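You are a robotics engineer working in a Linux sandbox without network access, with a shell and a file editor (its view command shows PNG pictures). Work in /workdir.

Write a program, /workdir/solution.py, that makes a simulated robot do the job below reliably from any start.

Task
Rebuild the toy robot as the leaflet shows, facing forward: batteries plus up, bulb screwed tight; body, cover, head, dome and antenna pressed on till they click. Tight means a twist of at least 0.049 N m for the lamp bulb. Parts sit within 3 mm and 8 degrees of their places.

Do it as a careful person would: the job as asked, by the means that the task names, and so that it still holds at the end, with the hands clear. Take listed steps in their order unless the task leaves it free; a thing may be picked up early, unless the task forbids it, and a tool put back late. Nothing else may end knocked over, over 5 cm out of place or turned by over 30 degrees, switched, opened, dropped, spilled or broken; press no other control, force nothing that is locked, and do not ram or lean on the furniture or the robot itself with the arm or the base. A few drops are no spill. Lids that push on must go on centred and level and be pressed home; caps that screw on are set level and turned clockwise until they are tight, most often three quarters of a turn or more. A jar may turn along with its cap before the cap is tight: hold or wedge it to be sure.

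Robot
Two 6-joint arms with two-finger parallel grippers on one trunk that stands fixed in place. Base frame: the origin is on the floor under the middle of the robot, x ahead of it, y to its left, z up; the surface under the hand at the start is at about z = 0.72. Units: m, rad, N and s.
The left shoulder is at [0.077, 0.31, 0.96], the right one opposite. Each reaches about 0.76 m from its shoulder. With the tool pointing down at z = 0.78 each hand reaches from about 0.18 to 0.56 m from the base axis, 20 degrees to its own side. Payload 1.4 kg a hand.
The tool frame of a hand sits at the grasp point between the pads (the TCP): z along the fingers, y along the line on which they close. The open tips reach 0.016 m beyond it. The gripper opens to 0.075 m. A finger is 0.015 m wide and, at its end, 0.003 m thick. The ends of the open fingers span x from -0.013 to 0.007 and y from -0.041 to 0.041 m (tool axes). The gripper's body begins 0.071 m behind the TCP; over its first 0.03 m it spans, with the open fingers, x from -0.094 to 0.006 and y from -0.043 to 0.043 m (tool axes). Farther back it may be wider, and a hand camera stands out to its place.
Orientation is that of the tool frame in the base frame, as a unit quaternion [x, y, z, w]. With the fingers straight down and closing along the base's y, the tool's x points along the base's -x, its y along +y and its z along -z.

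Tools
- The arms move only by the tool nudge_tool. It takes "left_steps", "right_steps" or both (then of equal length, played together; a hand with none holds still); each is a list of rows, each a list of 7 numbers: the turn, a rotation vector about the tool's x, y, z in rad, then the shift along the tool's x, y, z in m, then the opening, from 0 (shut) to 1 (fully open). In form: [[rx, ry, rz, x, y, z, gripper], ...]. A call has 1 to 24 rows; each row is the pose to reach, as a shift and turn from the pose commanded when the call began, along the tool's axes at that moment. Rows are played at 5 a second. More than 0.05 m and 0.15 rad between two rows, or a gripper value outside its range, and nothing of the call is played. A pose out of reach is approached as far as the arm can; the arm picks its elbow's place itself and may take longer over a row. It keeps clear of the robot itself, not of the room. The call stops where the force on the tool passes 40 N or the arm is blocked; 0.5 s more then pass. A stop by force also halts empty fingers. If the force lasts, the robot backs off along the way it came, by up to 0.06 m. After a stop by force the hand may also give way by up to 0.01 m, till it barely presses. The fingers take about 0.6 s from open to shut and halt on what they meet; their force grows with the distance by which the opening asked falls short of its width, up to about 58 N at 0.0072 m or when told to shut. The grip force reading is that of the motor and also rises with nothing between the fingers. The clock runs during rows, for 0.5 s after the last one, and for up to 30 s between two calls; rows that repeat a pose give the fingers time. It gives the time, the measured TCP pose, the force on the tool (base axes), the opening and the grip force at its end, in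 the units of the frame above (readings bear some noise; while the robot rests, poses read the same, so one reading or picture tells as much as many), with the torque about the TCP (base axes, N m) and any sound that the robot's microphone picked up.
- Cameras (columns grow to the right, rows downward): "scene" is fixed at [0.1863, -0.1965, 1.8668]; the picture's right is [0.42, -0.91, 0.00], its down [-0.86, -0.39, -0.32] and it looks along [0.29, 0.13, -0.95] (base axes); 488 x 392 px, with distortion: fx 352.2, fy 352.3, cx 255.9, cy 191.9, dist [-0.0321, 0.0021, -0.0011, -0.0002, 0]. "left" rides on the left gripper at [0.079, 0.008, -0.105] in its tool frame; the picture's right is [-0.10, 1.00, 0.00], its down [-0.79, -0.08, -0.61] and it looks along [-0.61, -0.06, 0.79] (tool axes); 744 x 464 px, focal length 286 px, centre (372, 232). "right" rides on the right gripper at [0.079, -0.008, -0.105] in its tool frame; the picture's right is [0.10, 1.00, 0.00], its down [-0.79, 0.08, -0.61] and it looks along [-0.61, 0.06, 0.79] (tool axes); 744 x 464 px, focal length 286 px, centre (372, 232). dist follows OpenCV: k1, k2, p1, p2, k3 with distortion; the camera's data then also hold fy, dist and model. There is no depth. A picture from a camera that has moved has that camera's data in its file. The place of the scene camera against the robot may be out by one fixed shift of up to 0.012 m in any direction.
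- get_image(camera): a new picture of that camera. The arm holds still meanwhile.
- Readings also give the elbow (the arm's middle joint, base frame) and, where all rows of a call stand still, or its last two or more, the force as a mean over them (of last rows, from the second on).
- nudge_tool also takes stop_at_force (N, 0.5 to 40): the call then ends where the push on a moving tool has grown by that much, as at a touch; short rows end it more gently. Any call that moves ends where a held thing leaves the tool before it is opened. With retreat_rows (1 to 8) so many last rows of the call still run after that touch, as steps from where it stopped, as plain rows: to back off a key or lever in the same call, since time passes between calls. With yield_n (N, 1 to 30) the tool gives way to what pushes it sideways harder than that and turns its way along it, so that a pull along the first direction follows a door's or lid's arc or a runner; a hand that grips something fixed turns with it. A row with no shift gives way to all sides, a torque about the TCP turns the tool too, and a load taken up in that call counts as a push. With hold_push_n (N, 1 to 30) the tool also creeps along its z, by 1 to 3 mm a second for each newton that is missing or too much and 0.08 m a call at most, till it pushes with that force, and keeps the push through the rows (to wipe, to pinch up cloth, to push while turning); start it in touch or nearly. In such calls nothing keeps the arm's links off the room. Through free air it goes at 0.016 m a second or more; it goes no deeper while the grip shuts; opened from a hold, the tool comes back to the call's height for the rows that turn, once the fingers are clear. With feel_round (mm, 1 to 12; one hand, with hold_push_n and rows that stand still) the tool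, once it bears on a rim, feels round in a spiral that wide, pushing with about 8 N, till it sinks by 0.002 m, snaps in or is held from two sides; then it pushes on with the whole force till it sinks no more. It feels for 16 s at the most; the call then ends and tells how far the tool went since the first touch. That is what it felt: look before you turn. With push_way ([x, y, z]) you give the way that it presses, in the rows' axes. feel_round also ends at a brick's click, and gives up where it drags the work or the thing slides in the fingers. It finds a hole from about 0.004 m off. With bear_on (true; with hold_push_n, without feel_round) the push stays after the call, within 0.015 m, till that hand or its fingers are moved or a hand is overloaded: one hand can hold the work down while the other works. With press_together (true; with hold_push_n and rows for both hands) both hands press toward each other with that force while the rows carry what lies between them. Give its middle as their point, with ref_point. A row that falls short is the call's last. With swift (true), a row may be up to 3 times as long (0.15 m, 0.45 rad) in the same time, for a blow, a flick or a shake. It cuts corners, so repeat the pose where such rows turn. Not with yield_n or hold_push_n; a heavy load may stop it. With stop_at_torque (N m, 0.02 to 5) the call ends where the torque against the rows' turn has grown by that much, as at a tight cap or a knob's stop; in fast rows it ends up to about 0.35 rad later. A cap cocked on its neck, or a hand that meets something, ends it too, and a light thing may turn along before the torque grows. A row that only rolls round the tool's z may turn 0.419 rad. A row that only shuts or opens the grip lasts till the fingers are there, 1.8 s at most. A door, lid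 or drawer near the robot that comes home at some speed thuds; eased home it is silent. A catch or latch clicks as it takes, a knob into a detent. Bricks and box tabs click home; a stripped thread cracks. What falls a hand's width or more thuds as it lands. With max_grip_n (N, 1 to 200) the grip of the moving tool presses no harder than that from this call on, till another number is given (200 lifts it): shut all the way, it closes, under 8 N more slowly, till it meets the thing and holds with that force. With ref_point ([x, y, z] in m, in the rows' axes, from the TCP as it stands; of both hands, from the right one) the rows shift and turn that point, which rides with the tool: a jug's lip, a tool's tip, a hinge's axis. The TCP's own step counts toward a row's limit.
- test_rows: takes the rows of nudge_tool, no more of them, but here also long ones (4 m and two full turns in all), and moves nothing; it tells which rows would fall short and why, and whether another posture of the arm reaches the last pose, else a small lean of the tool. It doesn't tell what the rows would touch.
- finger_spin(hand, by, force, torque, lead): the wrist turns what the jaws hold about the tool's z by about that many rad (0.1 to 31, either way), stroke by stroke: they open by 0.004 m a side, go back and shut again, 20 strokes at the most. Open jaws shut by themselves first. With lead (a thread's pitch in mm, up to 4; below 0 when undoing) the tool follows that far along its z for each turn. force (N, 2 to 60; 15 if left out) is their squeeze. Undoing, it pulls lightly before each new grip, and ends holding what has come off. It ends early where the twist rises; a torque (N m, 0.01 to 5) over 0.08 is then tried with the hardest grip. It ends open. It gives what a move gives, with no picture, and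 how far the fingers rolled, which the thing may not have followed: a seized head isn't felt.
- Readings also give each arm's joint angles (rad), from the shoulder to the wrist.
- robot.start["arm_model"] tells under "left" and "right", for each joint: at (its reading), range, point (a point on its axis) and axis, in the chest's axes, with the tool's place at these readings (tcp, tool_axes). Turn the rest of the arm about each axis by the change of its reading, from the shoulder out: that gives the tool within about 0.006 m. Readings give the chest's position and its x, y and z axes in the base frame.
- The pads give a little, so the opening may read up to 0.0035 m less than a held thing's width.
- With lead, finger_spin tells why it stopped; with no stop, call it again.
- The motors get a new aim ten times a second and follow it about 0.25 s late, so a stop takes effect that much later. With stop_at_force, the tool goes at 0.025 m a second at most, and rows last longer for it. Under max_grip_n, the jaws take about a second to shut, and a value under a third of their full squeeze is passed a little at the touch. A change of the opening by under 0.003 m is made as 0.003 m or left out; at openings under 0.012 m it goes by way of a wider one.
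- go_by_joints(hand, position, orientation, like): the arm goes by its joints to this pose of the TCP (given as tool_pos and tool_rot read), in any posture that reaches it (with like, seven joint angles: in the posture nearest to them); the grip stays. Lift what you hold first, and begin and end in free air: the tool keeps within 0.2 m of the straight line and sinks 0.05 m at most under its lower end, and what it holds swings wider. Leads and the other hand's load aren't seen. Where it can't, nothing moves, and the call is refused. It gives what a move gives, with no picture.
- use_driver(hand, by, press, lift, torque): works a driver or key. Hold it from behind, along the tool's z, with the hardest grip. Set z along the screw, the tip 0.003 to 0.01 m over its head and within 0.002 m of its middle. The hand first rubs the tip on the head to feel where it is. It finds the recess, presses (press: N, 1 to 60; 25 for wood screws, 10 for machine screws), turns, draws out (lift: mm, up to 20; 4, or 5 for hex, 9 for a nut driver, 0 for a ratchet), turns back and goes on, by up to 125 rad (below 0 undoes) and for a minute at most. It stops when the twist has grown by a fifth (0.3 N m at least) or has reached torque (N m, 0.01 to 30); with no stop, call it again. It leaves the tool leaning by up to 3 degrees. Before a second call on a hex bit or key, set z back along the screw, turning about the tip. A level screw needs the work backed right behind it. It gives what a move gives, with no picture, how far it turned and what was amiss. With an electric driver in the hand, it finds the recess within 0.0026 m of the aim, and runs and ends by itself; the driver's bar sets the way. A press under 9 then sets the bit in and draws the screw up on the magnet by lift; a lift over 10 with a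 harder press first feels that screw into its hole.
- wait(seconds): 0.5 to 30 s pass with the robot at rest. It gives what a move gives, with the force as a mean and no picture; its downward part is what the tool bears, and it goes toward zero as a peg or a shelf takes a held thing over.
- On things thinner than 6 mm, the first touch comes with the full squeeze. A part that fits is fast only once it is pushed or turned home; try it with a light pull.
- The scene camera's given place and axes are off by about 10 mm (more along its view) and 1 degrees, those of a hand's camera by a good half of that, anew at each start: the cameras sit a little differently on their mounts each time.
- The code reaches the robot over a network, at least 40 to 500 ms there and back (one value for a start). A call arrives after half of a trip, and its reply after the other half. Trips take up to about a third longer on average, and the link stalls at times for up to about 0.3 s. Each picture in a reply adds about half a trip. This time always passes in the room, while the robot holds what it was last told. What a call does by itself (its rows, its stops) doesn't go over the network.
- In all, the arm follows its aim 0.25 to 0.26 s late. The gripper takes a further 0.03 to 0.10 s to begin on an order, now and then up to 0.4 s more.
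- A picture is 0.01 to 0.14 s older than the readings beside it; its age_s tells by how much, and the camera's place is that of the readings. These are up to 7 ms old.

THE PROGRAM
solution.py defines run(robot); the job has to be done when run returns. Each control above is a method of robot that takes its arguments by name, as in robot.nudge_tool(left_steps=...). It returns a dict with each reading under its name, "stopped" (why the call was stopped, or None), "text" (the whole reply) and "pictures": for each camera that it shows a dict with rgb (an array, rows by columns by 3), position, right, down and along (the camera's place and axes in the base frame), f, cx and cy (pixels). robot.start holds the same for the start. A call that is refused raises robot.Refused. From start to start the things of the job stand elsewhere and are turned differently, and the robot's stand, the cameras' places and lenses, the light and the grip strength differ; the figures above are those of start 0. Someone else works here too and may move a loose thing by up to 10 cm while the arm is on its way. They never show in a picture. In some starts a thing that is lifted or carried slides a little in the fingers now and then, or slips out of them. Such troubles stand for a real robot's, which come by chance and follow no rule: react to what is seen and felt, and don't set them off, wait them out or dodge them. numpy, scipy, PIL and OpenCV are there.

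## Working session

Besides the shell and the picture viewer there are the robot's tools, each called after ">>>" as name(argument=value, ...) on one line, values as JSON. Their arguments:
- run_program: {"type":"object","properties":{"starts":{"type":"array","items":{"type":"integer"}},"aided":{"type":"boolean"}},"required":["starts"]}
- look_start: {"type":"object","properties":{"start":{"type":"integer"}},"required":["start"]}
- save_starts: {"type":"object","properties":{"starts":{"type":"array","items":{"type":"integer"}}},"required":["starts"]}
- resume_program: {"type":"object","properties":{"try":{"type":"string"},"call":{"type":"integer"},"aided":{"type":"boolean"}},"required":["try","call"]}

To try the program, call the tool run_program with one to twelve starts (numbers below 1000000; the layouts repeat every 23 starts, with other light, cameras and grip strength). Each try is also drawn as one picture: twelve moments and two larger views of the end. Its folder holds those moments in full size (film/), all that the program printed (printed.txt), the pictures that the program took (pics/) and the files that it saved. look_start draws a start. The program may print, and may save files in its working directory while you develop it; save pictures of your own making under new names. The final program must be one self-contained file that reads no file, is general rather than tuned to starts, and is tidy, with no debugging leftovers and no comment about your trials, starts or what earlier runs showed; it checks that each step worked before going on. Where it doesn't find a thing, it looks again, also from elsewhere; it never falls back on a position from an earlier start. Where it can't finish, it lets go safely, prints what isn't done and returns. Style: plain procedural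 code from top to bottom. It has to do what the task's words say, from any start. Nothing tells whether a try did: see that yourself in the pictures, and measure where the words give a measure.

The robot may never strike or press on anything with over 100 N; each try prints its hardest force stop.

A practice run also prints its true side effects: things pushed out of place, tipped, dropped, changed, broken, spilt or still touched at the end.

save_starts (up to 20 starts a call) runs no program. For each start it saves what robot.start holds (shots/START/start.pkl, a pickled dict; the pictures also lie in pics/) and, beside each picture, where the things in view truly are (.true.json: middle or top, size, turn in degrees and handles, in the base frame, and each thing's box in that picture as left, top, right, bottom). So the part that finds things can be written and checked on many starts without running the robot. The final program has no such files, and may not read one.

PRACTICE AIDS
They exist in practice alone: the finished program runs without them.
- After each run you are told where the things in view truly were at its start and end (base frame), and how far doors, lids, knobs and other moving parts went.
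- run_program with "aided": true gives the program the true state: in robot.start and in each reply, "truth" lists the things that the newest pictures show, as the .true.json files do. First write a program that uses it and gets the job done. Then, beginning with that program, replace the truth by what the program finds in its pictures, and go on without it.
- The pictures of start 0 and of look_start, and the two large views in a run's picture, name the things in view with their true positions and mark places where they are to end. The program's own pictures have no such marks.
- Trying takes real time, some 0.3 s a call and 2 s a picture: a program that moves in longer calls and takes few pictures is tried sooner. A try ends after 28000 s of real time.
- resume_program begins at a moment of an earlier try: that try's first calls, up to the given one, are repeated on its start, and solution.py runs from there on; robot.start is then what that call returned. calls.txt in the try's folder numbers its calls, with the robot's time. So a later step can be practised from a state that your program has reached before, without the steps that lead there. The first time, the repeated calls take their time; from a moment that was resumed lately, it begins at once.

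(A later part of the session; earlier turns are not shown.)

View /workdir/runs/033_start320/film.png

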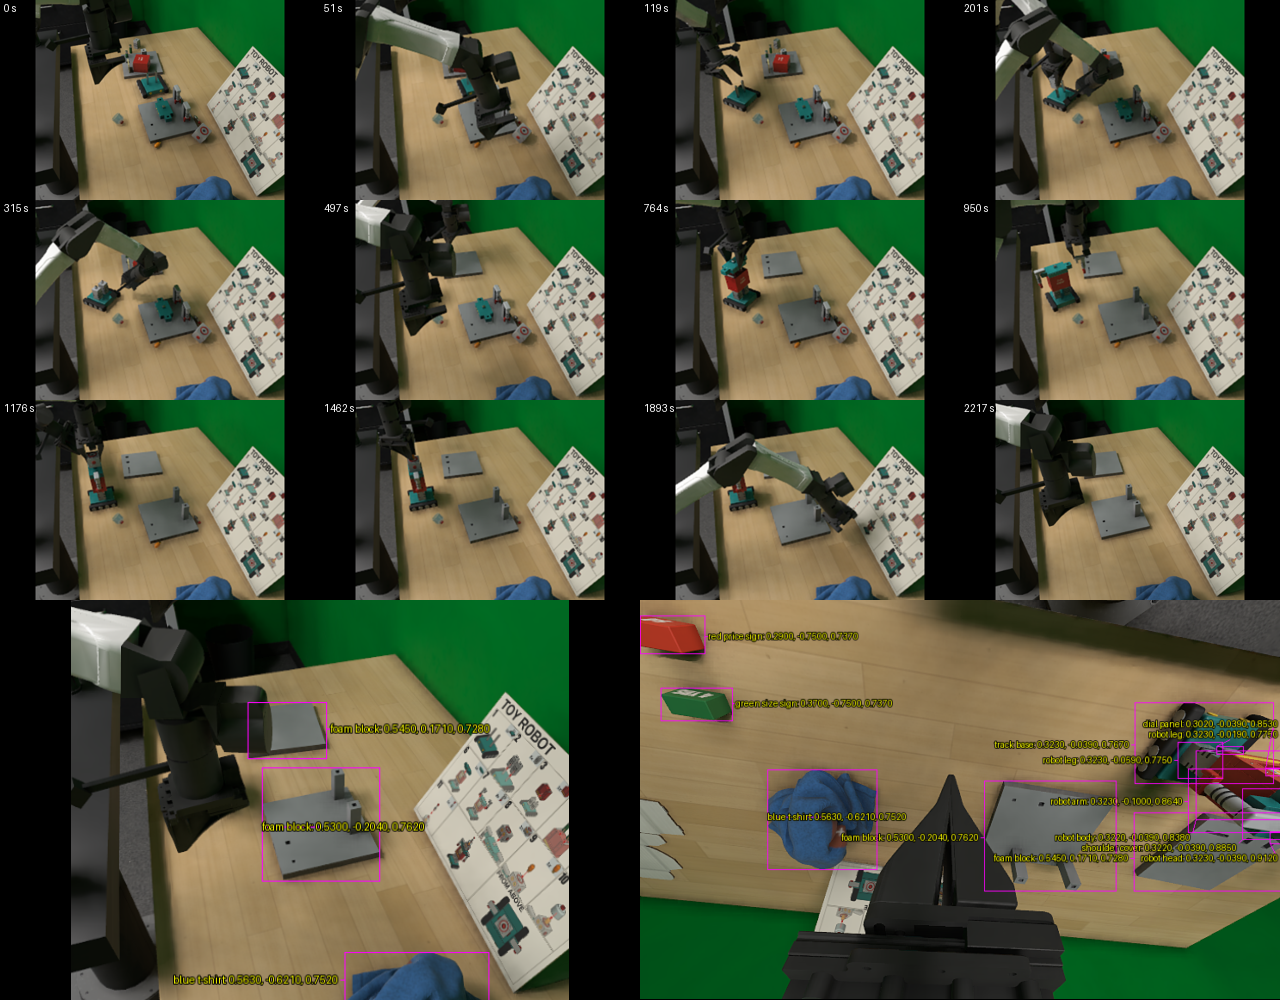

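View /workdir/tmp/m.png

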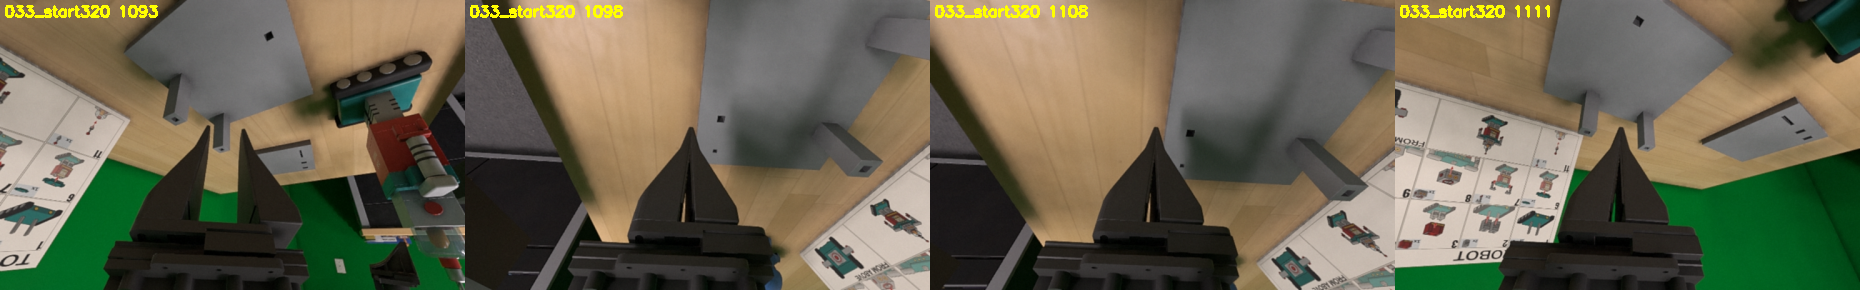

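View /workdir/runs/033_start316/film.png

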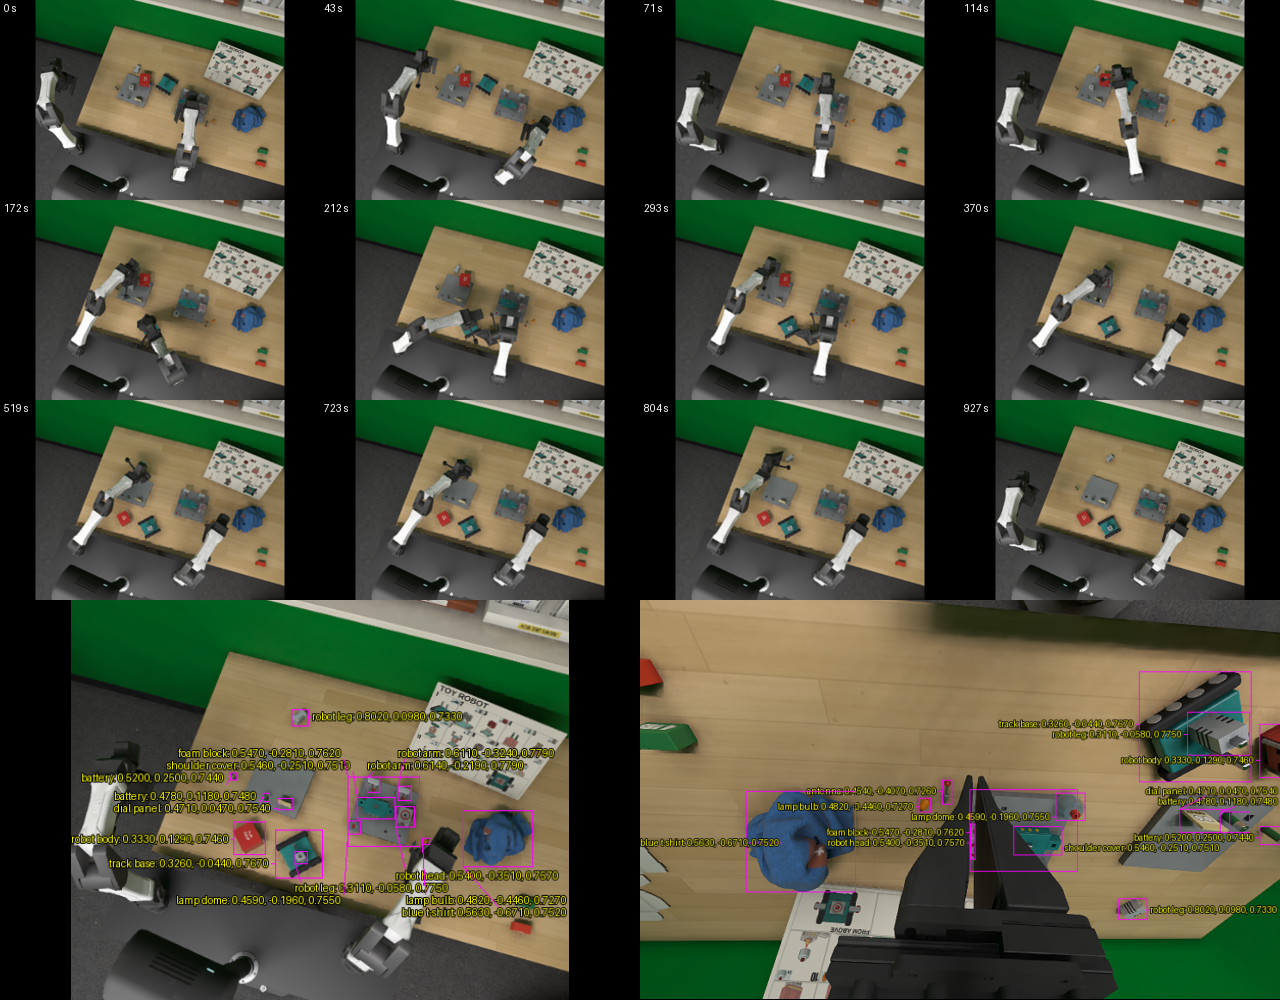

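```bash
cd /workdir; cat runs/033_start320/printed.txt; tail -20 runs/033_start320/calls.txt | cut -c1-200; wc -l runs/033_start316/calls.txt; ls runs/033_start316/pics | grep png | wc -l
```

```text
The toy robot is built.
1096 2185.8 s nudge_tool
1097 2187.2 s nudge_tool
1098 2187.4 s get_image
1099 2192.2 s nudge_tool
1100 2193.6 s nudge_tool
1101 2195.1 s nudge_tool
1102 2196.5 s nudge_tool
1103 2198.1 s nudge_tool
1104 2199.6 s nudge_tool
1105 2200.8 s nudge_tool
1106 2202.7 s nudge_tool
1107 2206.0 s nudge_tool
1108 2206.1 s get_image
1109 2206.6 s test_rows
1110 2211.6 s nudge_tool
1111 2211.7 s get_image
1112 2212.1 s test_rows
1113 2213.6 s nudge_tool
1114 2213.7 s test_rows
1115 2216.9 s nudge_tool
395 runs/033_start316/calls.txt
100
```

```bash
cd /workdir; ls runs/033_start320/pics | grep png | tail -14; ls runs/033_start320/film; echo; ls runs/033_start316/pics | grep png | tr '\n' ' '; echo; cat dev/last.py; cat dev/pic.py | head -40; cat dev/seq.py | head -40
```

```text
939_left.png
940_right.png
948_right.png
959_left.png
960_right.png
963_right.png
967_right.png
970_right.png
973_right.png
984_right.png
987_right.png
992_right.png
995_right.png
998_right.png
00_0s.png
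01_51s.png
02_119s.png
03_201s.png
04_315s.png
05_497s.png
06_764s.png
07_950s.png
08_1176s.png
09_1462s.png
10_1893s.png
11_2217s.png

000_left.png 000_right.png 000_scene.png 004_left.png 007_left.png 013_right.png 015_right.png 020_left.png 024_left.png 028_left.png 032_left.png 035_left.png 039_left.png 045_right.png 049_right.png 052_right.png 056_right.png 060_right.png 063_right.png 070_right.png 075_right.png 080_right.png 084_right.png 087_right.png 096_right.png 101_right.png 107_right.png 110_right.png 114_left.png 119_left.png 127_left.png 134_left.png 140_right.png 141_left.png 146_right.png 148_left.png 155_right.png 156_left.png 159_right.png 160_left.png 166_right.png 167_left.png 171_right.png 172_left.png 178_right.png 179_left.png 182_left.png 185_left.png 191_left.png 198_left.png 203_left.png 206_left.png 212_left.png 216_left.png 227_left.png 230_left.png 236_left.png 239_left.png 245_left.png 257_left.png 260_left.png 263_left.png 268_left.png 275_left.png 279_left.png 283_left.png 287_left.png 299_left.png 302_left.png 305_left.png 310_left.png 319_left.png 322_left.png 326_left.png 330_left.png 342_left.png 346_left.png 349_left.png 354_left.png 362_left.png 366_left.png 369_left.png 373_left.png 383_left.png 386_left.png 389_left.png 394_left.png 403_left.png 406_left.png 409_left.png 413_left.png 416_left.png 419_left.png 422_left.png 426_left.png 429_left.png 432_left.png 435_left.png 439_left.png 442_left.png 
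import sys,cv2,numpy as np
sys.path.insert(0,'/workdir/dev');from pic import pics_of
rows=[]
for r in sys.argv[1:]:
    P=pics_of(r);ims=[]
    for c in sorted(P)[-4:]:
        im=cv2.resize(cv2.imread(P[c]),(465,290),interpolation=cv2.INTER_AREA);cv2.putText(im,f'{r} {c}',(4,16),0,.5,(0,255,255),2);ims.append(im)
    rows.append(np.hstack(ims))
cv2.imwrite('/workdir/tmp/m.png',np.vstack(rows))
import sys,glob,cv2,numpy as np,os,json
def pics_of(run):
    d=sorted(glob.glob(f'/workdir/runs/*{run}'))[-1]
    calls=[l.split() for l in open(d+'/calls.txt')];g=[int(c[0]) for c in calls if c[3]=='get_image']
    files=sorted(glob.glob(d+'/pics/*.png'),key=lambda f:int(os.path.basename(f).split('_')[0]))[-len(g):]
    return dict(zip(g,files))
if __name__=='__main__':
    P=pics_of(sys.argv[1]);ims=[]
    for c in sys.argv[2:]:
        im=cv2.imread(P[int(c)]);cv2.putText(im,c,(4,20),0,.7,(0,255,255),2);ims.append(im)
    if len(ims)%2 and len(ims)>1: ims.append(ims[0]*0)
    cv2.imwrite('/workdir/tmp/m.png',np.vstack([np.hstack(ims[i:i+2]) for i in range(0,len(ims),2)]))
import sys,glob,cv2,numpy as np,os
# usage: seq.py RUN t0 t1 [n] [cols] : montage of the program's pictures between two sim times
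d=sorted(glob.glob(f'/workdir/runs/*{sys.argv[1]}'))[-1];t0,t1=float(sys.argv[2]),float(sys.argv[3]);n=int(sys.argv[4]) if len(sys.argv)>4 else 12;cols=int(sys.argv[5]) if len(sys.argv)>5 else 4
calls=[l.split() for l in open(d+'/calls.txt')];g=[(int(c[0]),float(c[1])) for c in calls if c[3]=='get_image']
files=sorted(glob.glob(d+'/pics/*.png'),key=lambda f:int(os.path.basename(f).split('_')[0]))[-len(g):]
s=[(c,t,f) for (c,t),f in zip(g,files) if t0<=t<=t1];print(len(s),'pictures')
if len(s)>n: s=[s[i] for i in np.linspace(0,len(s)-1,n).astype(int)]
w=1600//cols;ims=[]
for c,t,f in s:
    im=cv2.resize(cv2.imread(f),(w,w*464//744),interpolation=cv2.INTER_AREA);cv2.putText(im,f'{c} {t:.0f}s {os.path.basename(f)[-9:-4]}',(4,16),0,.55,(0,255,255),2);ims.append(im)
while len(ims)%cols: ims.append(ims[0]*0)
cv2.imwrite('/workdir/tmp/m.png',np.vstack([np.hstack(ims[i:i+cols]) for i in range(0,len(ims),cols)]))
```

```bash
cd /workdir; awk '{printf "%s:%s:%s  ", $1,$2,$4}' runs/033_start316/calls.txt | sed 's/nudge_tool/n/g; s/test_rows/t/g; s/get_image/I/g; s/go_by_joints/J/g' | fold -w 220
```

```text
1:0.2:t  2:3.2:n  3:4.3:n  4:4.6:I  5:6.2:n  6:6.5:I  7:8.3:n  8:8.7:t  9:12.1:n  10:13.1:n  11:13.5:I  12:15.3:n  13:15.6:I  14:17.3:n  15:17.6:t  16:21.1:n  17:21.4:I  18:25.6:t  19:28.4:n  20:28.6:I  21:34.9:t  22:37.
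3:n  23:37.6:I  24:39.5:t  25:42.9:n  26:43.2:I  27:44.2:t  28:47.5:n  29:47.8:I  30:48.9:t  31:51.8:n  32:52.1:I  33:53.9:t  34:57.7:n  35:58.0:t  36:61.2:n  37:61.5:I  38:62.5:t  39:65.5:n  40:65.8:I  41:67.2:t  42:69.
6:n  43:70.0:I  44:71.0:t  45:74.3:n  46:74.5:I  47:75.2:t  48:78.2:n  49:78.5:I  50:79.5:t  51:82.5:n  52:82.8:I  53:83.8:t  54:87.0:n  55:87.4:t  56:92.6:n  57:92.9:I  58:95.0:n  59:95.3:t  60:100.0:n  61:100.4:I  62:1
03.0:n  63:106.2:n  64:109.3:n  65:109.7:I  66:110.5:t  67:113.8:n  68:114.2:I  69:115.4:t  70:119.4:n  71:119.7:I  72:122.2:n  73:125.2:n  74:127.6:n  75:130.1:n  76:131.7:n  77:134.9:n  78:135.2:I  79:136.1:t  80:141.7
:n  81:142.9:n  82:143.2:I  83:146.4:n  84:147.9:n  85:149.1:n  86:151.9:n  87:152.2:I  88:153.6:t  89:158.6:n  90:158.9:I  91:160.2:t  92:164.3:n  93:164.7:I  94:167.8:n  95:168.1:t  96:171.9:n  97:172.2:I  98:174.8:n  
99:178.6:n  100:181.1:n  101:183.7:n  102:185.5:n  103:188.6:n  104:188.9:I  105:190.7:t  106:196.0:n  107:196.4:t  108:201.0:n  109:201.3:I  110:202.8:n  111:203.2:t  112:208.8:n  113:211.6:n  114:211.9:I  115:212.4:I  
116:215.2:n  117:217.6:n  118:220.1:n  119:222.5:n  120:223.0:I  121:223.5:I  122:226.8:n  123:231.5:n  124:233.9:n  125:236.4:n  126:238.8:n  127:239.1:I  128:239.6:I  129:244.8:n  130:246.3:n  131:246.6:I  132:247.0:I 
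 133:250.4:n  134:252.8:n  135:255.2:n  136:257.6:n  137:257.9:I  138:258.4:I  139:263.6:n  140:265.0:n  141:265.3:I  142:265.8:I  143:272.4:n  144:273.8:n  145:275.0:n  146:278.7:n  147:279.0:I  148:279.4:I  149:280.9:t
  150:286.1:n  151:286.4:I  152:288.4:t  153:293.1:n  154:293.4:I  155:295.7:n  156:298.3:n  157:301.5:n  158:304.5:n  159:304.8:I  160:305.4:t  161:311.0:n  162:313.7:n  163:314.3:t  164:318.7:n  165:319.0:I  166:320.6:
t  167:326.3:n  168:328.8:n  169:329.1:I  170:339.6:t  171:342.6:n  172:342.9:I  173:350.0:n  174:350.4:t  175:356.0:n  176:356.9:n  177:357.2:I  178:359.8:n  179:362.2:n  180:364.6:n  181:364.9:I  182:369.7:n  183:374.6
:n  184:379.3:n  185:381.8:n  186:384.2:n  187:387.2:n  188:388.4:n  189:391.6:n  190:392.0:I  191:399.2:t  192:404.8:n  193:405.1:I  194:408.4:n  195:409.9:n  196:411.3:n  197:414.3:n  198:414.6:I  199:415.5:t  200:421.
4:n  201:421.7:I  202:435.0:n  203:435.4:t  204:441.1:n  205:443.7:n  206:444.0:I  207:447.2:n  208:449.6:n  209:452.1:n  210:453.7:n  211:455.4:n  212:457.0:n  213:458.6:n  214:460.0:n  215:462.0:n  216:465.4:n  217:465
.7:I  218:466.6:t  219:469.0:n  220:469.3:I  221:470.0:t  222:472.8:n  223:473.1:I  224:482.8:t  225:488.4:n  226:491.4:n  227:491.8:I  228:494.9:n  229:496.5:n  230:498.1:n  231:499.5:n  232:501.6:n  233:505.0:n  234:50
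5.4:I  235:506.2:t  236:511.9:n  237:515.7:n  238:516.1:I  239:516.9:t  240:518.5:n  241:518.9:I  242:529.5:t  243:535.2:n  244:539.4:n  245:539.7:I  246:543.0:n  247:545.4:n  248:547.8:n  249:549.5:n  250:551.1:n  251:5
52.7:n  252:554.3:n  253:555.9:n  254:557.9:n  255:561.3:n  256:561.7:I  257:562.5:t  258:566.1:n  259:566.4:I  260:567.2:t  261:569.6:n  262:569.9:I  263:580.0:t  264:585.6:n  265:588.6:n  266:589.0:I  267:592.2:n  268:
594.0:n  269:595.7:n  270:597.4:n  271:599.0:n  272:600.4:n  273:602.4:n  274:606.0:n  275:606.3:I  276:607.2:t  277:609.8:n  278:610.1:I  279:610.8:t  280:613.5:n  281:613.8:I  282:623.6:t  283:629.3:n  284:632.9:n  285
:633.2:I  286:636.3:n  287:638.7:n  288:640.4:n  289:642.0:n  290:643.7:n  291:645.3:n  292:646.9:n  293:648.4:n  294:650.4:n  295:654.0:n  296:654.2:I  297:655.0:t  298:660.7:n  299:662.1:n  300:662.4:I  301:663.7:t  30
2:667.2:n  303:667.6:I  304:676.9:t  305:682.5:n  306:685.7:n  307:686.0:I  308:689.4:n  309:691.0:n  310:692.6:n  311:694.2:n  312:695.7:n  313:697.6:n  314:701.1:n  315:701.3:I  316:702.1:t  317:707.8:n  318:711.2:n  3
19:711.5:I  320:712.3:t  321:714.1:n  322:714.4:I  323:722.7:t  324:726.0:n  325:726.2:I  326:729.4:n  327:731.8:n  328:734.2:n  329:735.8:n  330:737.5:n  331:739.1:n  332:740.5:n  333:742.5:n  334:745.9:n  335:746.2:I  
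336:747.1:t  337:749.8:n  338:750.1:I  339:750.9:t  340:752.5:n  341:752.8:I  342:761.5:t  343:767.2:n  344:770.6:n  345:770.9:I  346:774.1:n  347:775.8:n  348:777.4:n  349:779.0:n  350:780.6:n  351:782.0:n  352:784.1:n 
 353:787.5:n  354:787.8:I  355:788.6:t  356:791.9:n  357:792.2:I  358:792.9:t  359:794.5:n  360:794.8:I  361:803.5:t  362:805.2:n  363:805.5:I  364:814.7:t  365:816.3:n  366:816.6:I  367:826.0:t  368:827.6:n  369:827.9:I
  370:837.0:t  371:838.7:n  372:839.0:I  373:848.7:t  374:850.3:n  375:850.6:I  376:860.3:t  377:861.9:n  378:862.2:I  379:871.8:t  380:873.4:n  381:873.7:I  382:882.8:t  383:884.5:n  384:884.9:I  385:894.8:t  386:896.5:
n  387:896.9:I  388:906.5:t  389:908.1:n  390:908.4:I  391:918.1:t  392:923.8:n  393:925.1:n  394:925.5:t  395:927.0:n  
```

```bash
cd /workdir; export OMP_NUM_THREADS=1 OPENBLAS_NUM_THREADS=1; python dev/seq.py 033_start320 2080 2220 12 4; cp tmp/m.png tmp/m1.png; python dev/seq.py 033_start316 400 830 20 5; cp tmp/m.png tmp/m2.png
```

```text
17 pictures
38 pictures
```

View /workdir/tmp/m1.png

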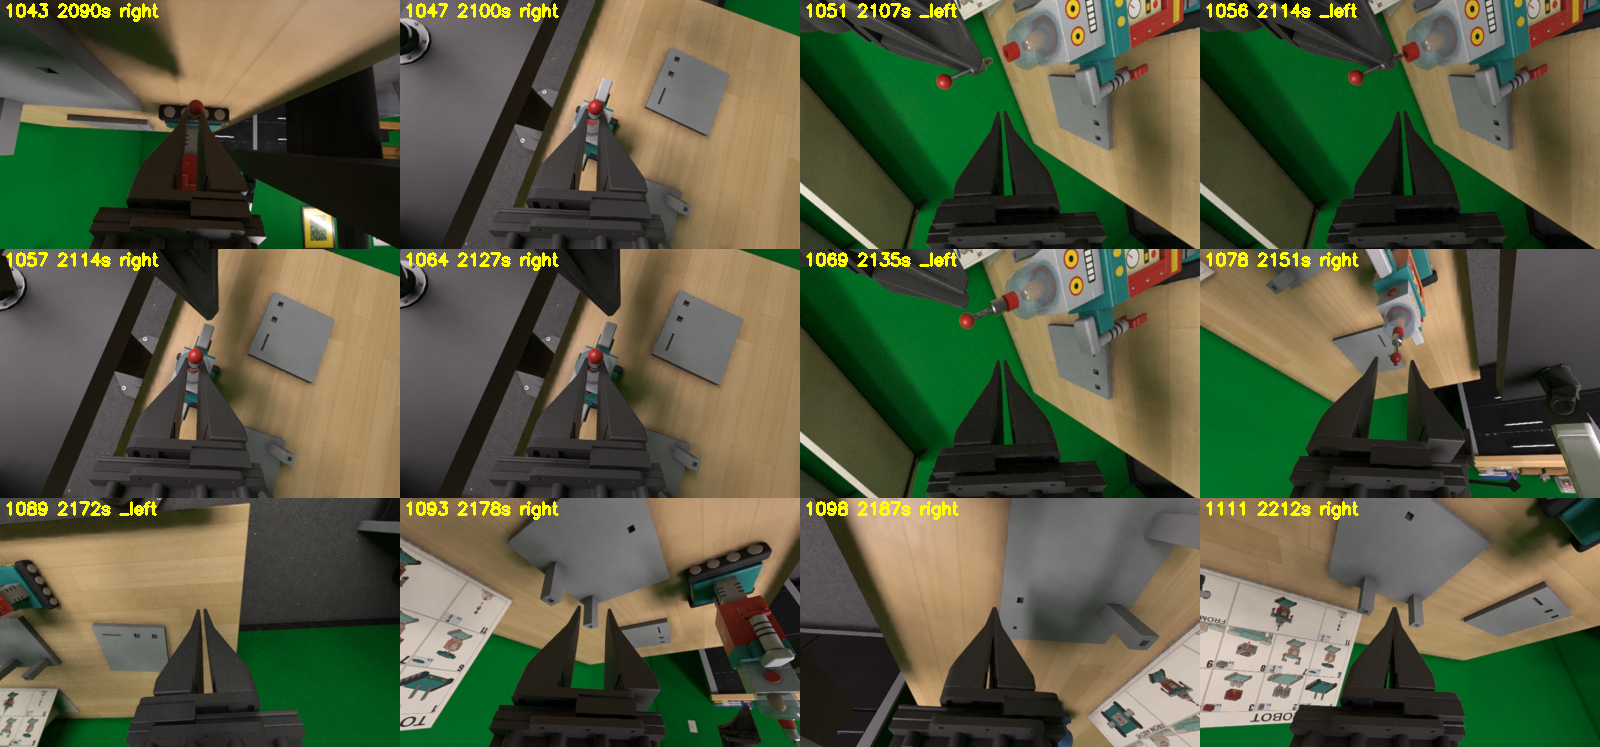

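View /workdir/tmp/m2.png

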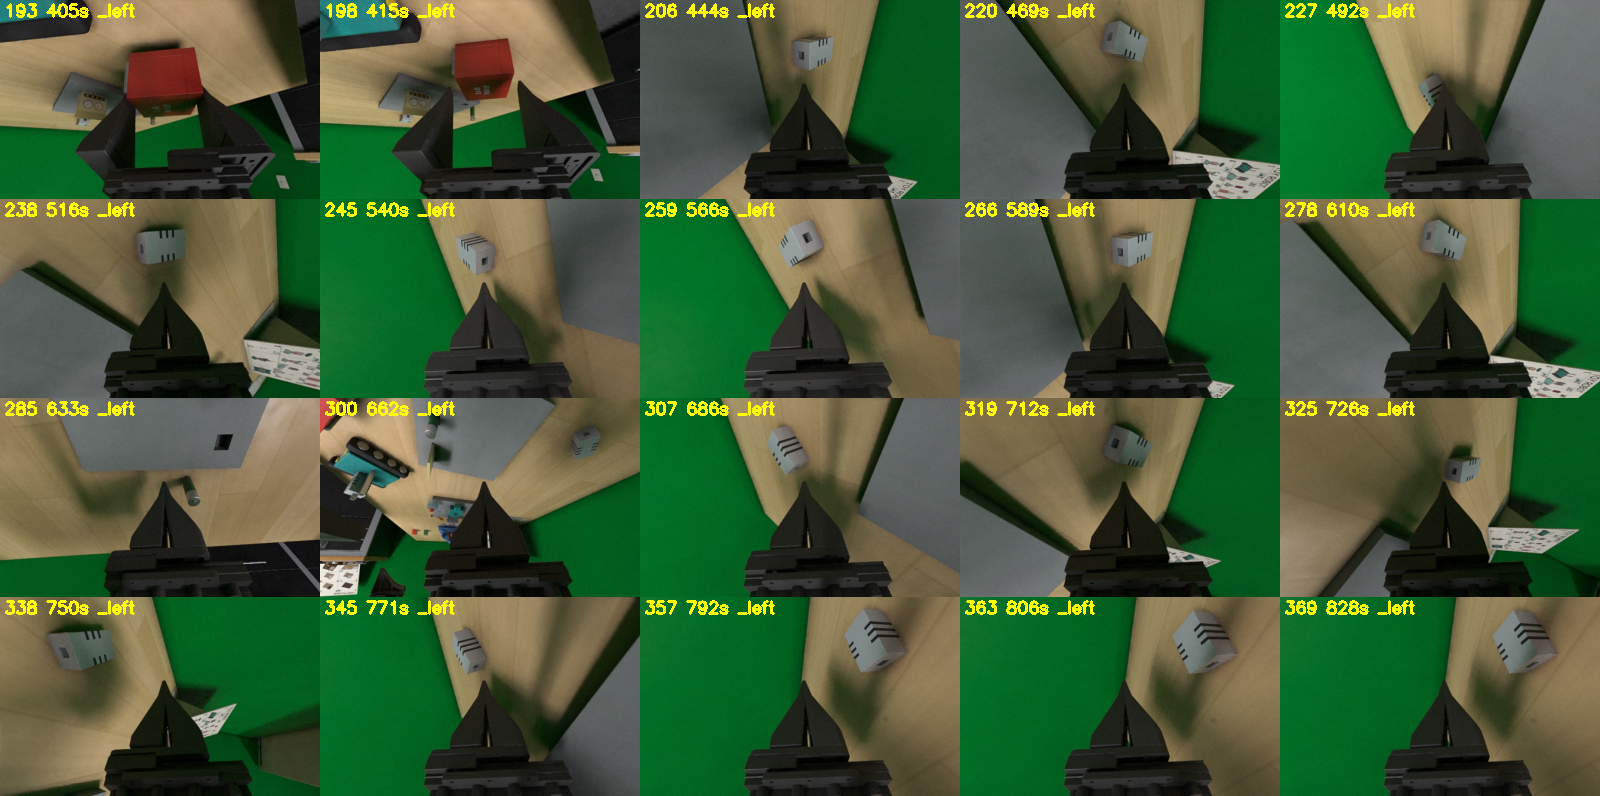

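```bash
cd /workdir; wc -l src/*; grep -n "^def " src/h_plan.py src/i_skills.py src/j_run.py; cat dev/mk.sh; cat dev/ed.py
```

```text
   174 src/a_geometry.py
   188 src/b_shapes.py
   202 src/c_vision.py
   189 src/d_world.py
   149 src/e_room.py
   211 src/f_motion.py
   469 src/g_sight.py
   298 src/h_plan.py
   486 src/i_skills.py
   242 src/j_run.py
  2608 total
src/h_plan.py:42:def seat_of(step):
src/h_plan.py:48:def hover_of(kind, share=1.0):
src/h_plan.py:53:def symmetries(kind):
src/h_plan.py:60:def opening_for(width):
src/h_plan.py:65:def grips_of(kind):
src/h_plan.py:78:def from_above(tools):
src/h_plan.py:84:def costs_at(name, places, grips, widths, moves):
src/h_plan.py:116:def rests_for(name, most):
src/h_plan.py:129:def carried(name):
src/h_plan.py:135:def shortfall(name, useful):
src/h_plan.py:150:def grip_cost(name, onward=0, others=(), move=np.eye(4)):
src/h_plan.py:162:def easiest(name, grips, width, moves, extra=0):
src/h_plan.py:169:def slide_of(name, point, way, length):
src/h_plan.py:177:def handles_of(name):
src/h_plan.py:203:def gap_between(name, T, other):
src/h_plan.py:208:def strayed(name, move=np.eye(4)):
src/h_plan.py:214:def shoves_of(name):
src/h_plan.py:230:def shove_cost(cost_if, name, shove):
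src/h_plan.py:236:def way_out(name, step):
src/h_plan.py:255:def onward_costs(name, step, grips, widths, extra, start):
src/h_plan.py:278:def plan(name, step):
src/i_skills.py:9:def hands_for(point):
src/i_skills.py:14:def look_at(points, distance, tilt, across=None):
src/i_skills.py:23:def doubt_of(name, frame='room'):
src/i_skills.py:30:def landmarks(name):
src/i_skills.py:34:def line_of_sight(hand, point):
src/i_skills.py:38:def inspect(name):
src/i_skills.py:54:def widest_opening(name, tool, width):
src/i_skills.py:64:def watch(hand, name):
src/i_skills.py:75:def surround(name, hand, grip, width):
src/i_skills.py:98:def touch(name, amount):
src/i_skills.py:104:def take_hold(name, hand, grip, width):
src/i_skills.py:120:def has_slipped(name):
src/i_skills.py:124:def sight_held(name, views, doubted=False):
src/i_skills.py:139:def check_hold(name):
src/i_skills.py:146:def is_lifted(foam, hand):
src/i_skills.py:156:def pick(name, move):
src/i_skills.py:175:def let_go(name, parent='room'):
src/i_skills.py:182:def open_up(hand, name, width):
src/i_skills.py:189:def draw_back(hand, back=0.035):
src/i_skills.py:197:def put_down(name, target):
src/i_skills.py:207:def put_back(name):
src/i_skills.py:219:def shove(name, hand, grip, width, way, travel, move, met, **_):
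src/i_skills.py:252:def foot_of(kind):
src/i_skills.py:257:def off_seat(name, step):
src/i_skills.py:264:def look_at_toy(name, doubted=False):
src/i_skills.py:279:def watch_from_aside(hand, step, watcher, beside):
src/i_skills.py:288:def line_up(name, step, height, aside=(0, 0)):
src/i_skills.py:301:def lead_in(name, step, asides):
src/i_skills.py:322:def press_home(hand, point):
src/i_skills.py:331:def lower_in(name, step, height):
src/i_skills.py:349:def put_in(name, step, target):
src/i_skills.py:382:def press_on_top(name, step):
src/i_skills.py:399:def press_by_grip(name, step):
src/i_skills.py:419:def askew(heading):
src/i_skills.py:424:def turn_toy(angle):
src/i_skills.py:449:def twist_bulb(hand, name, angle):
src/i_skills.py:462:def screw_tight(name):
src/j_run.py:5:def troubles():
src/j_run.py:9:def survey():
src/j_run.py:19:def sighted(kind):
src/j_run.py:27:def locate(kind):
src/j_run.py:44:def make_way(name, step):
src/j_run.py:58:def set_aside(name):
src/j_run.py:66:def advance(step):
src/j_run.py:99:def finish(name, step):
src/j_run.py:127:def review(name, step):
src/j_run.py:136:def unseat(name, step):
src/j_run.py:146:def make_fast(name, step):
src/j_run.py:154:def recover():
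src/j_run.py:174:def do_step(step):
src/j_run.py:196:def shove_back(foam):
src/j_run.py:215:def stand_clear():
src/j_run.py:230:def run(robot):
# usage: mk.sh FIRST LAST [state file]   -> dev solution.py (frozen copy of the code)
cd /workdir; python build.py; n=$(date +%H%M%S); mkdir -p dev/frozen; cat dev/full.py dev/tools.py dev/harness.py $EXTRA > dev/frozen/$n.py
echo "FIRST,LAST,RESUME=$1,$2,'$3'
exec(compile(open('/workdir/dev/frozen/$n.py').read(),'/workdir/dev/frozen/$n.py','exec'))" > solution.py
python -m py_compile dev/frozen/$n.py
import re
def sub(f,a,b,c=1):
    f='/workdir/src/'+[x for x in __import__('os').listdir('/workdir/src') if x.startswith(f)][0]
    s=open(f).read(); assert s.count(a)>=1,(f,a); assert c==0 or s.count(a)==1,('many',f,a); open(f,'w').write(s.replace(a,b))
def redef(f,name,text):
    f='/workdir/src/'+[x for x in __import__('os').listdir('/workdir/src') if x.startswith(f)][0]
    s=open(f).read(); m=re.search(r'^def '+name+r'\(.*?(?=\n\n\n|\Z)',s,re.S|re.M); assert m,name
    t=text.strip('\n')
    open(f,'w').write((s[:m.start()]+t+s[m.end():] if t else s[:m.start()]+s[m.end():].lstrip('\n')).rstrip('\n')+'\n')
```

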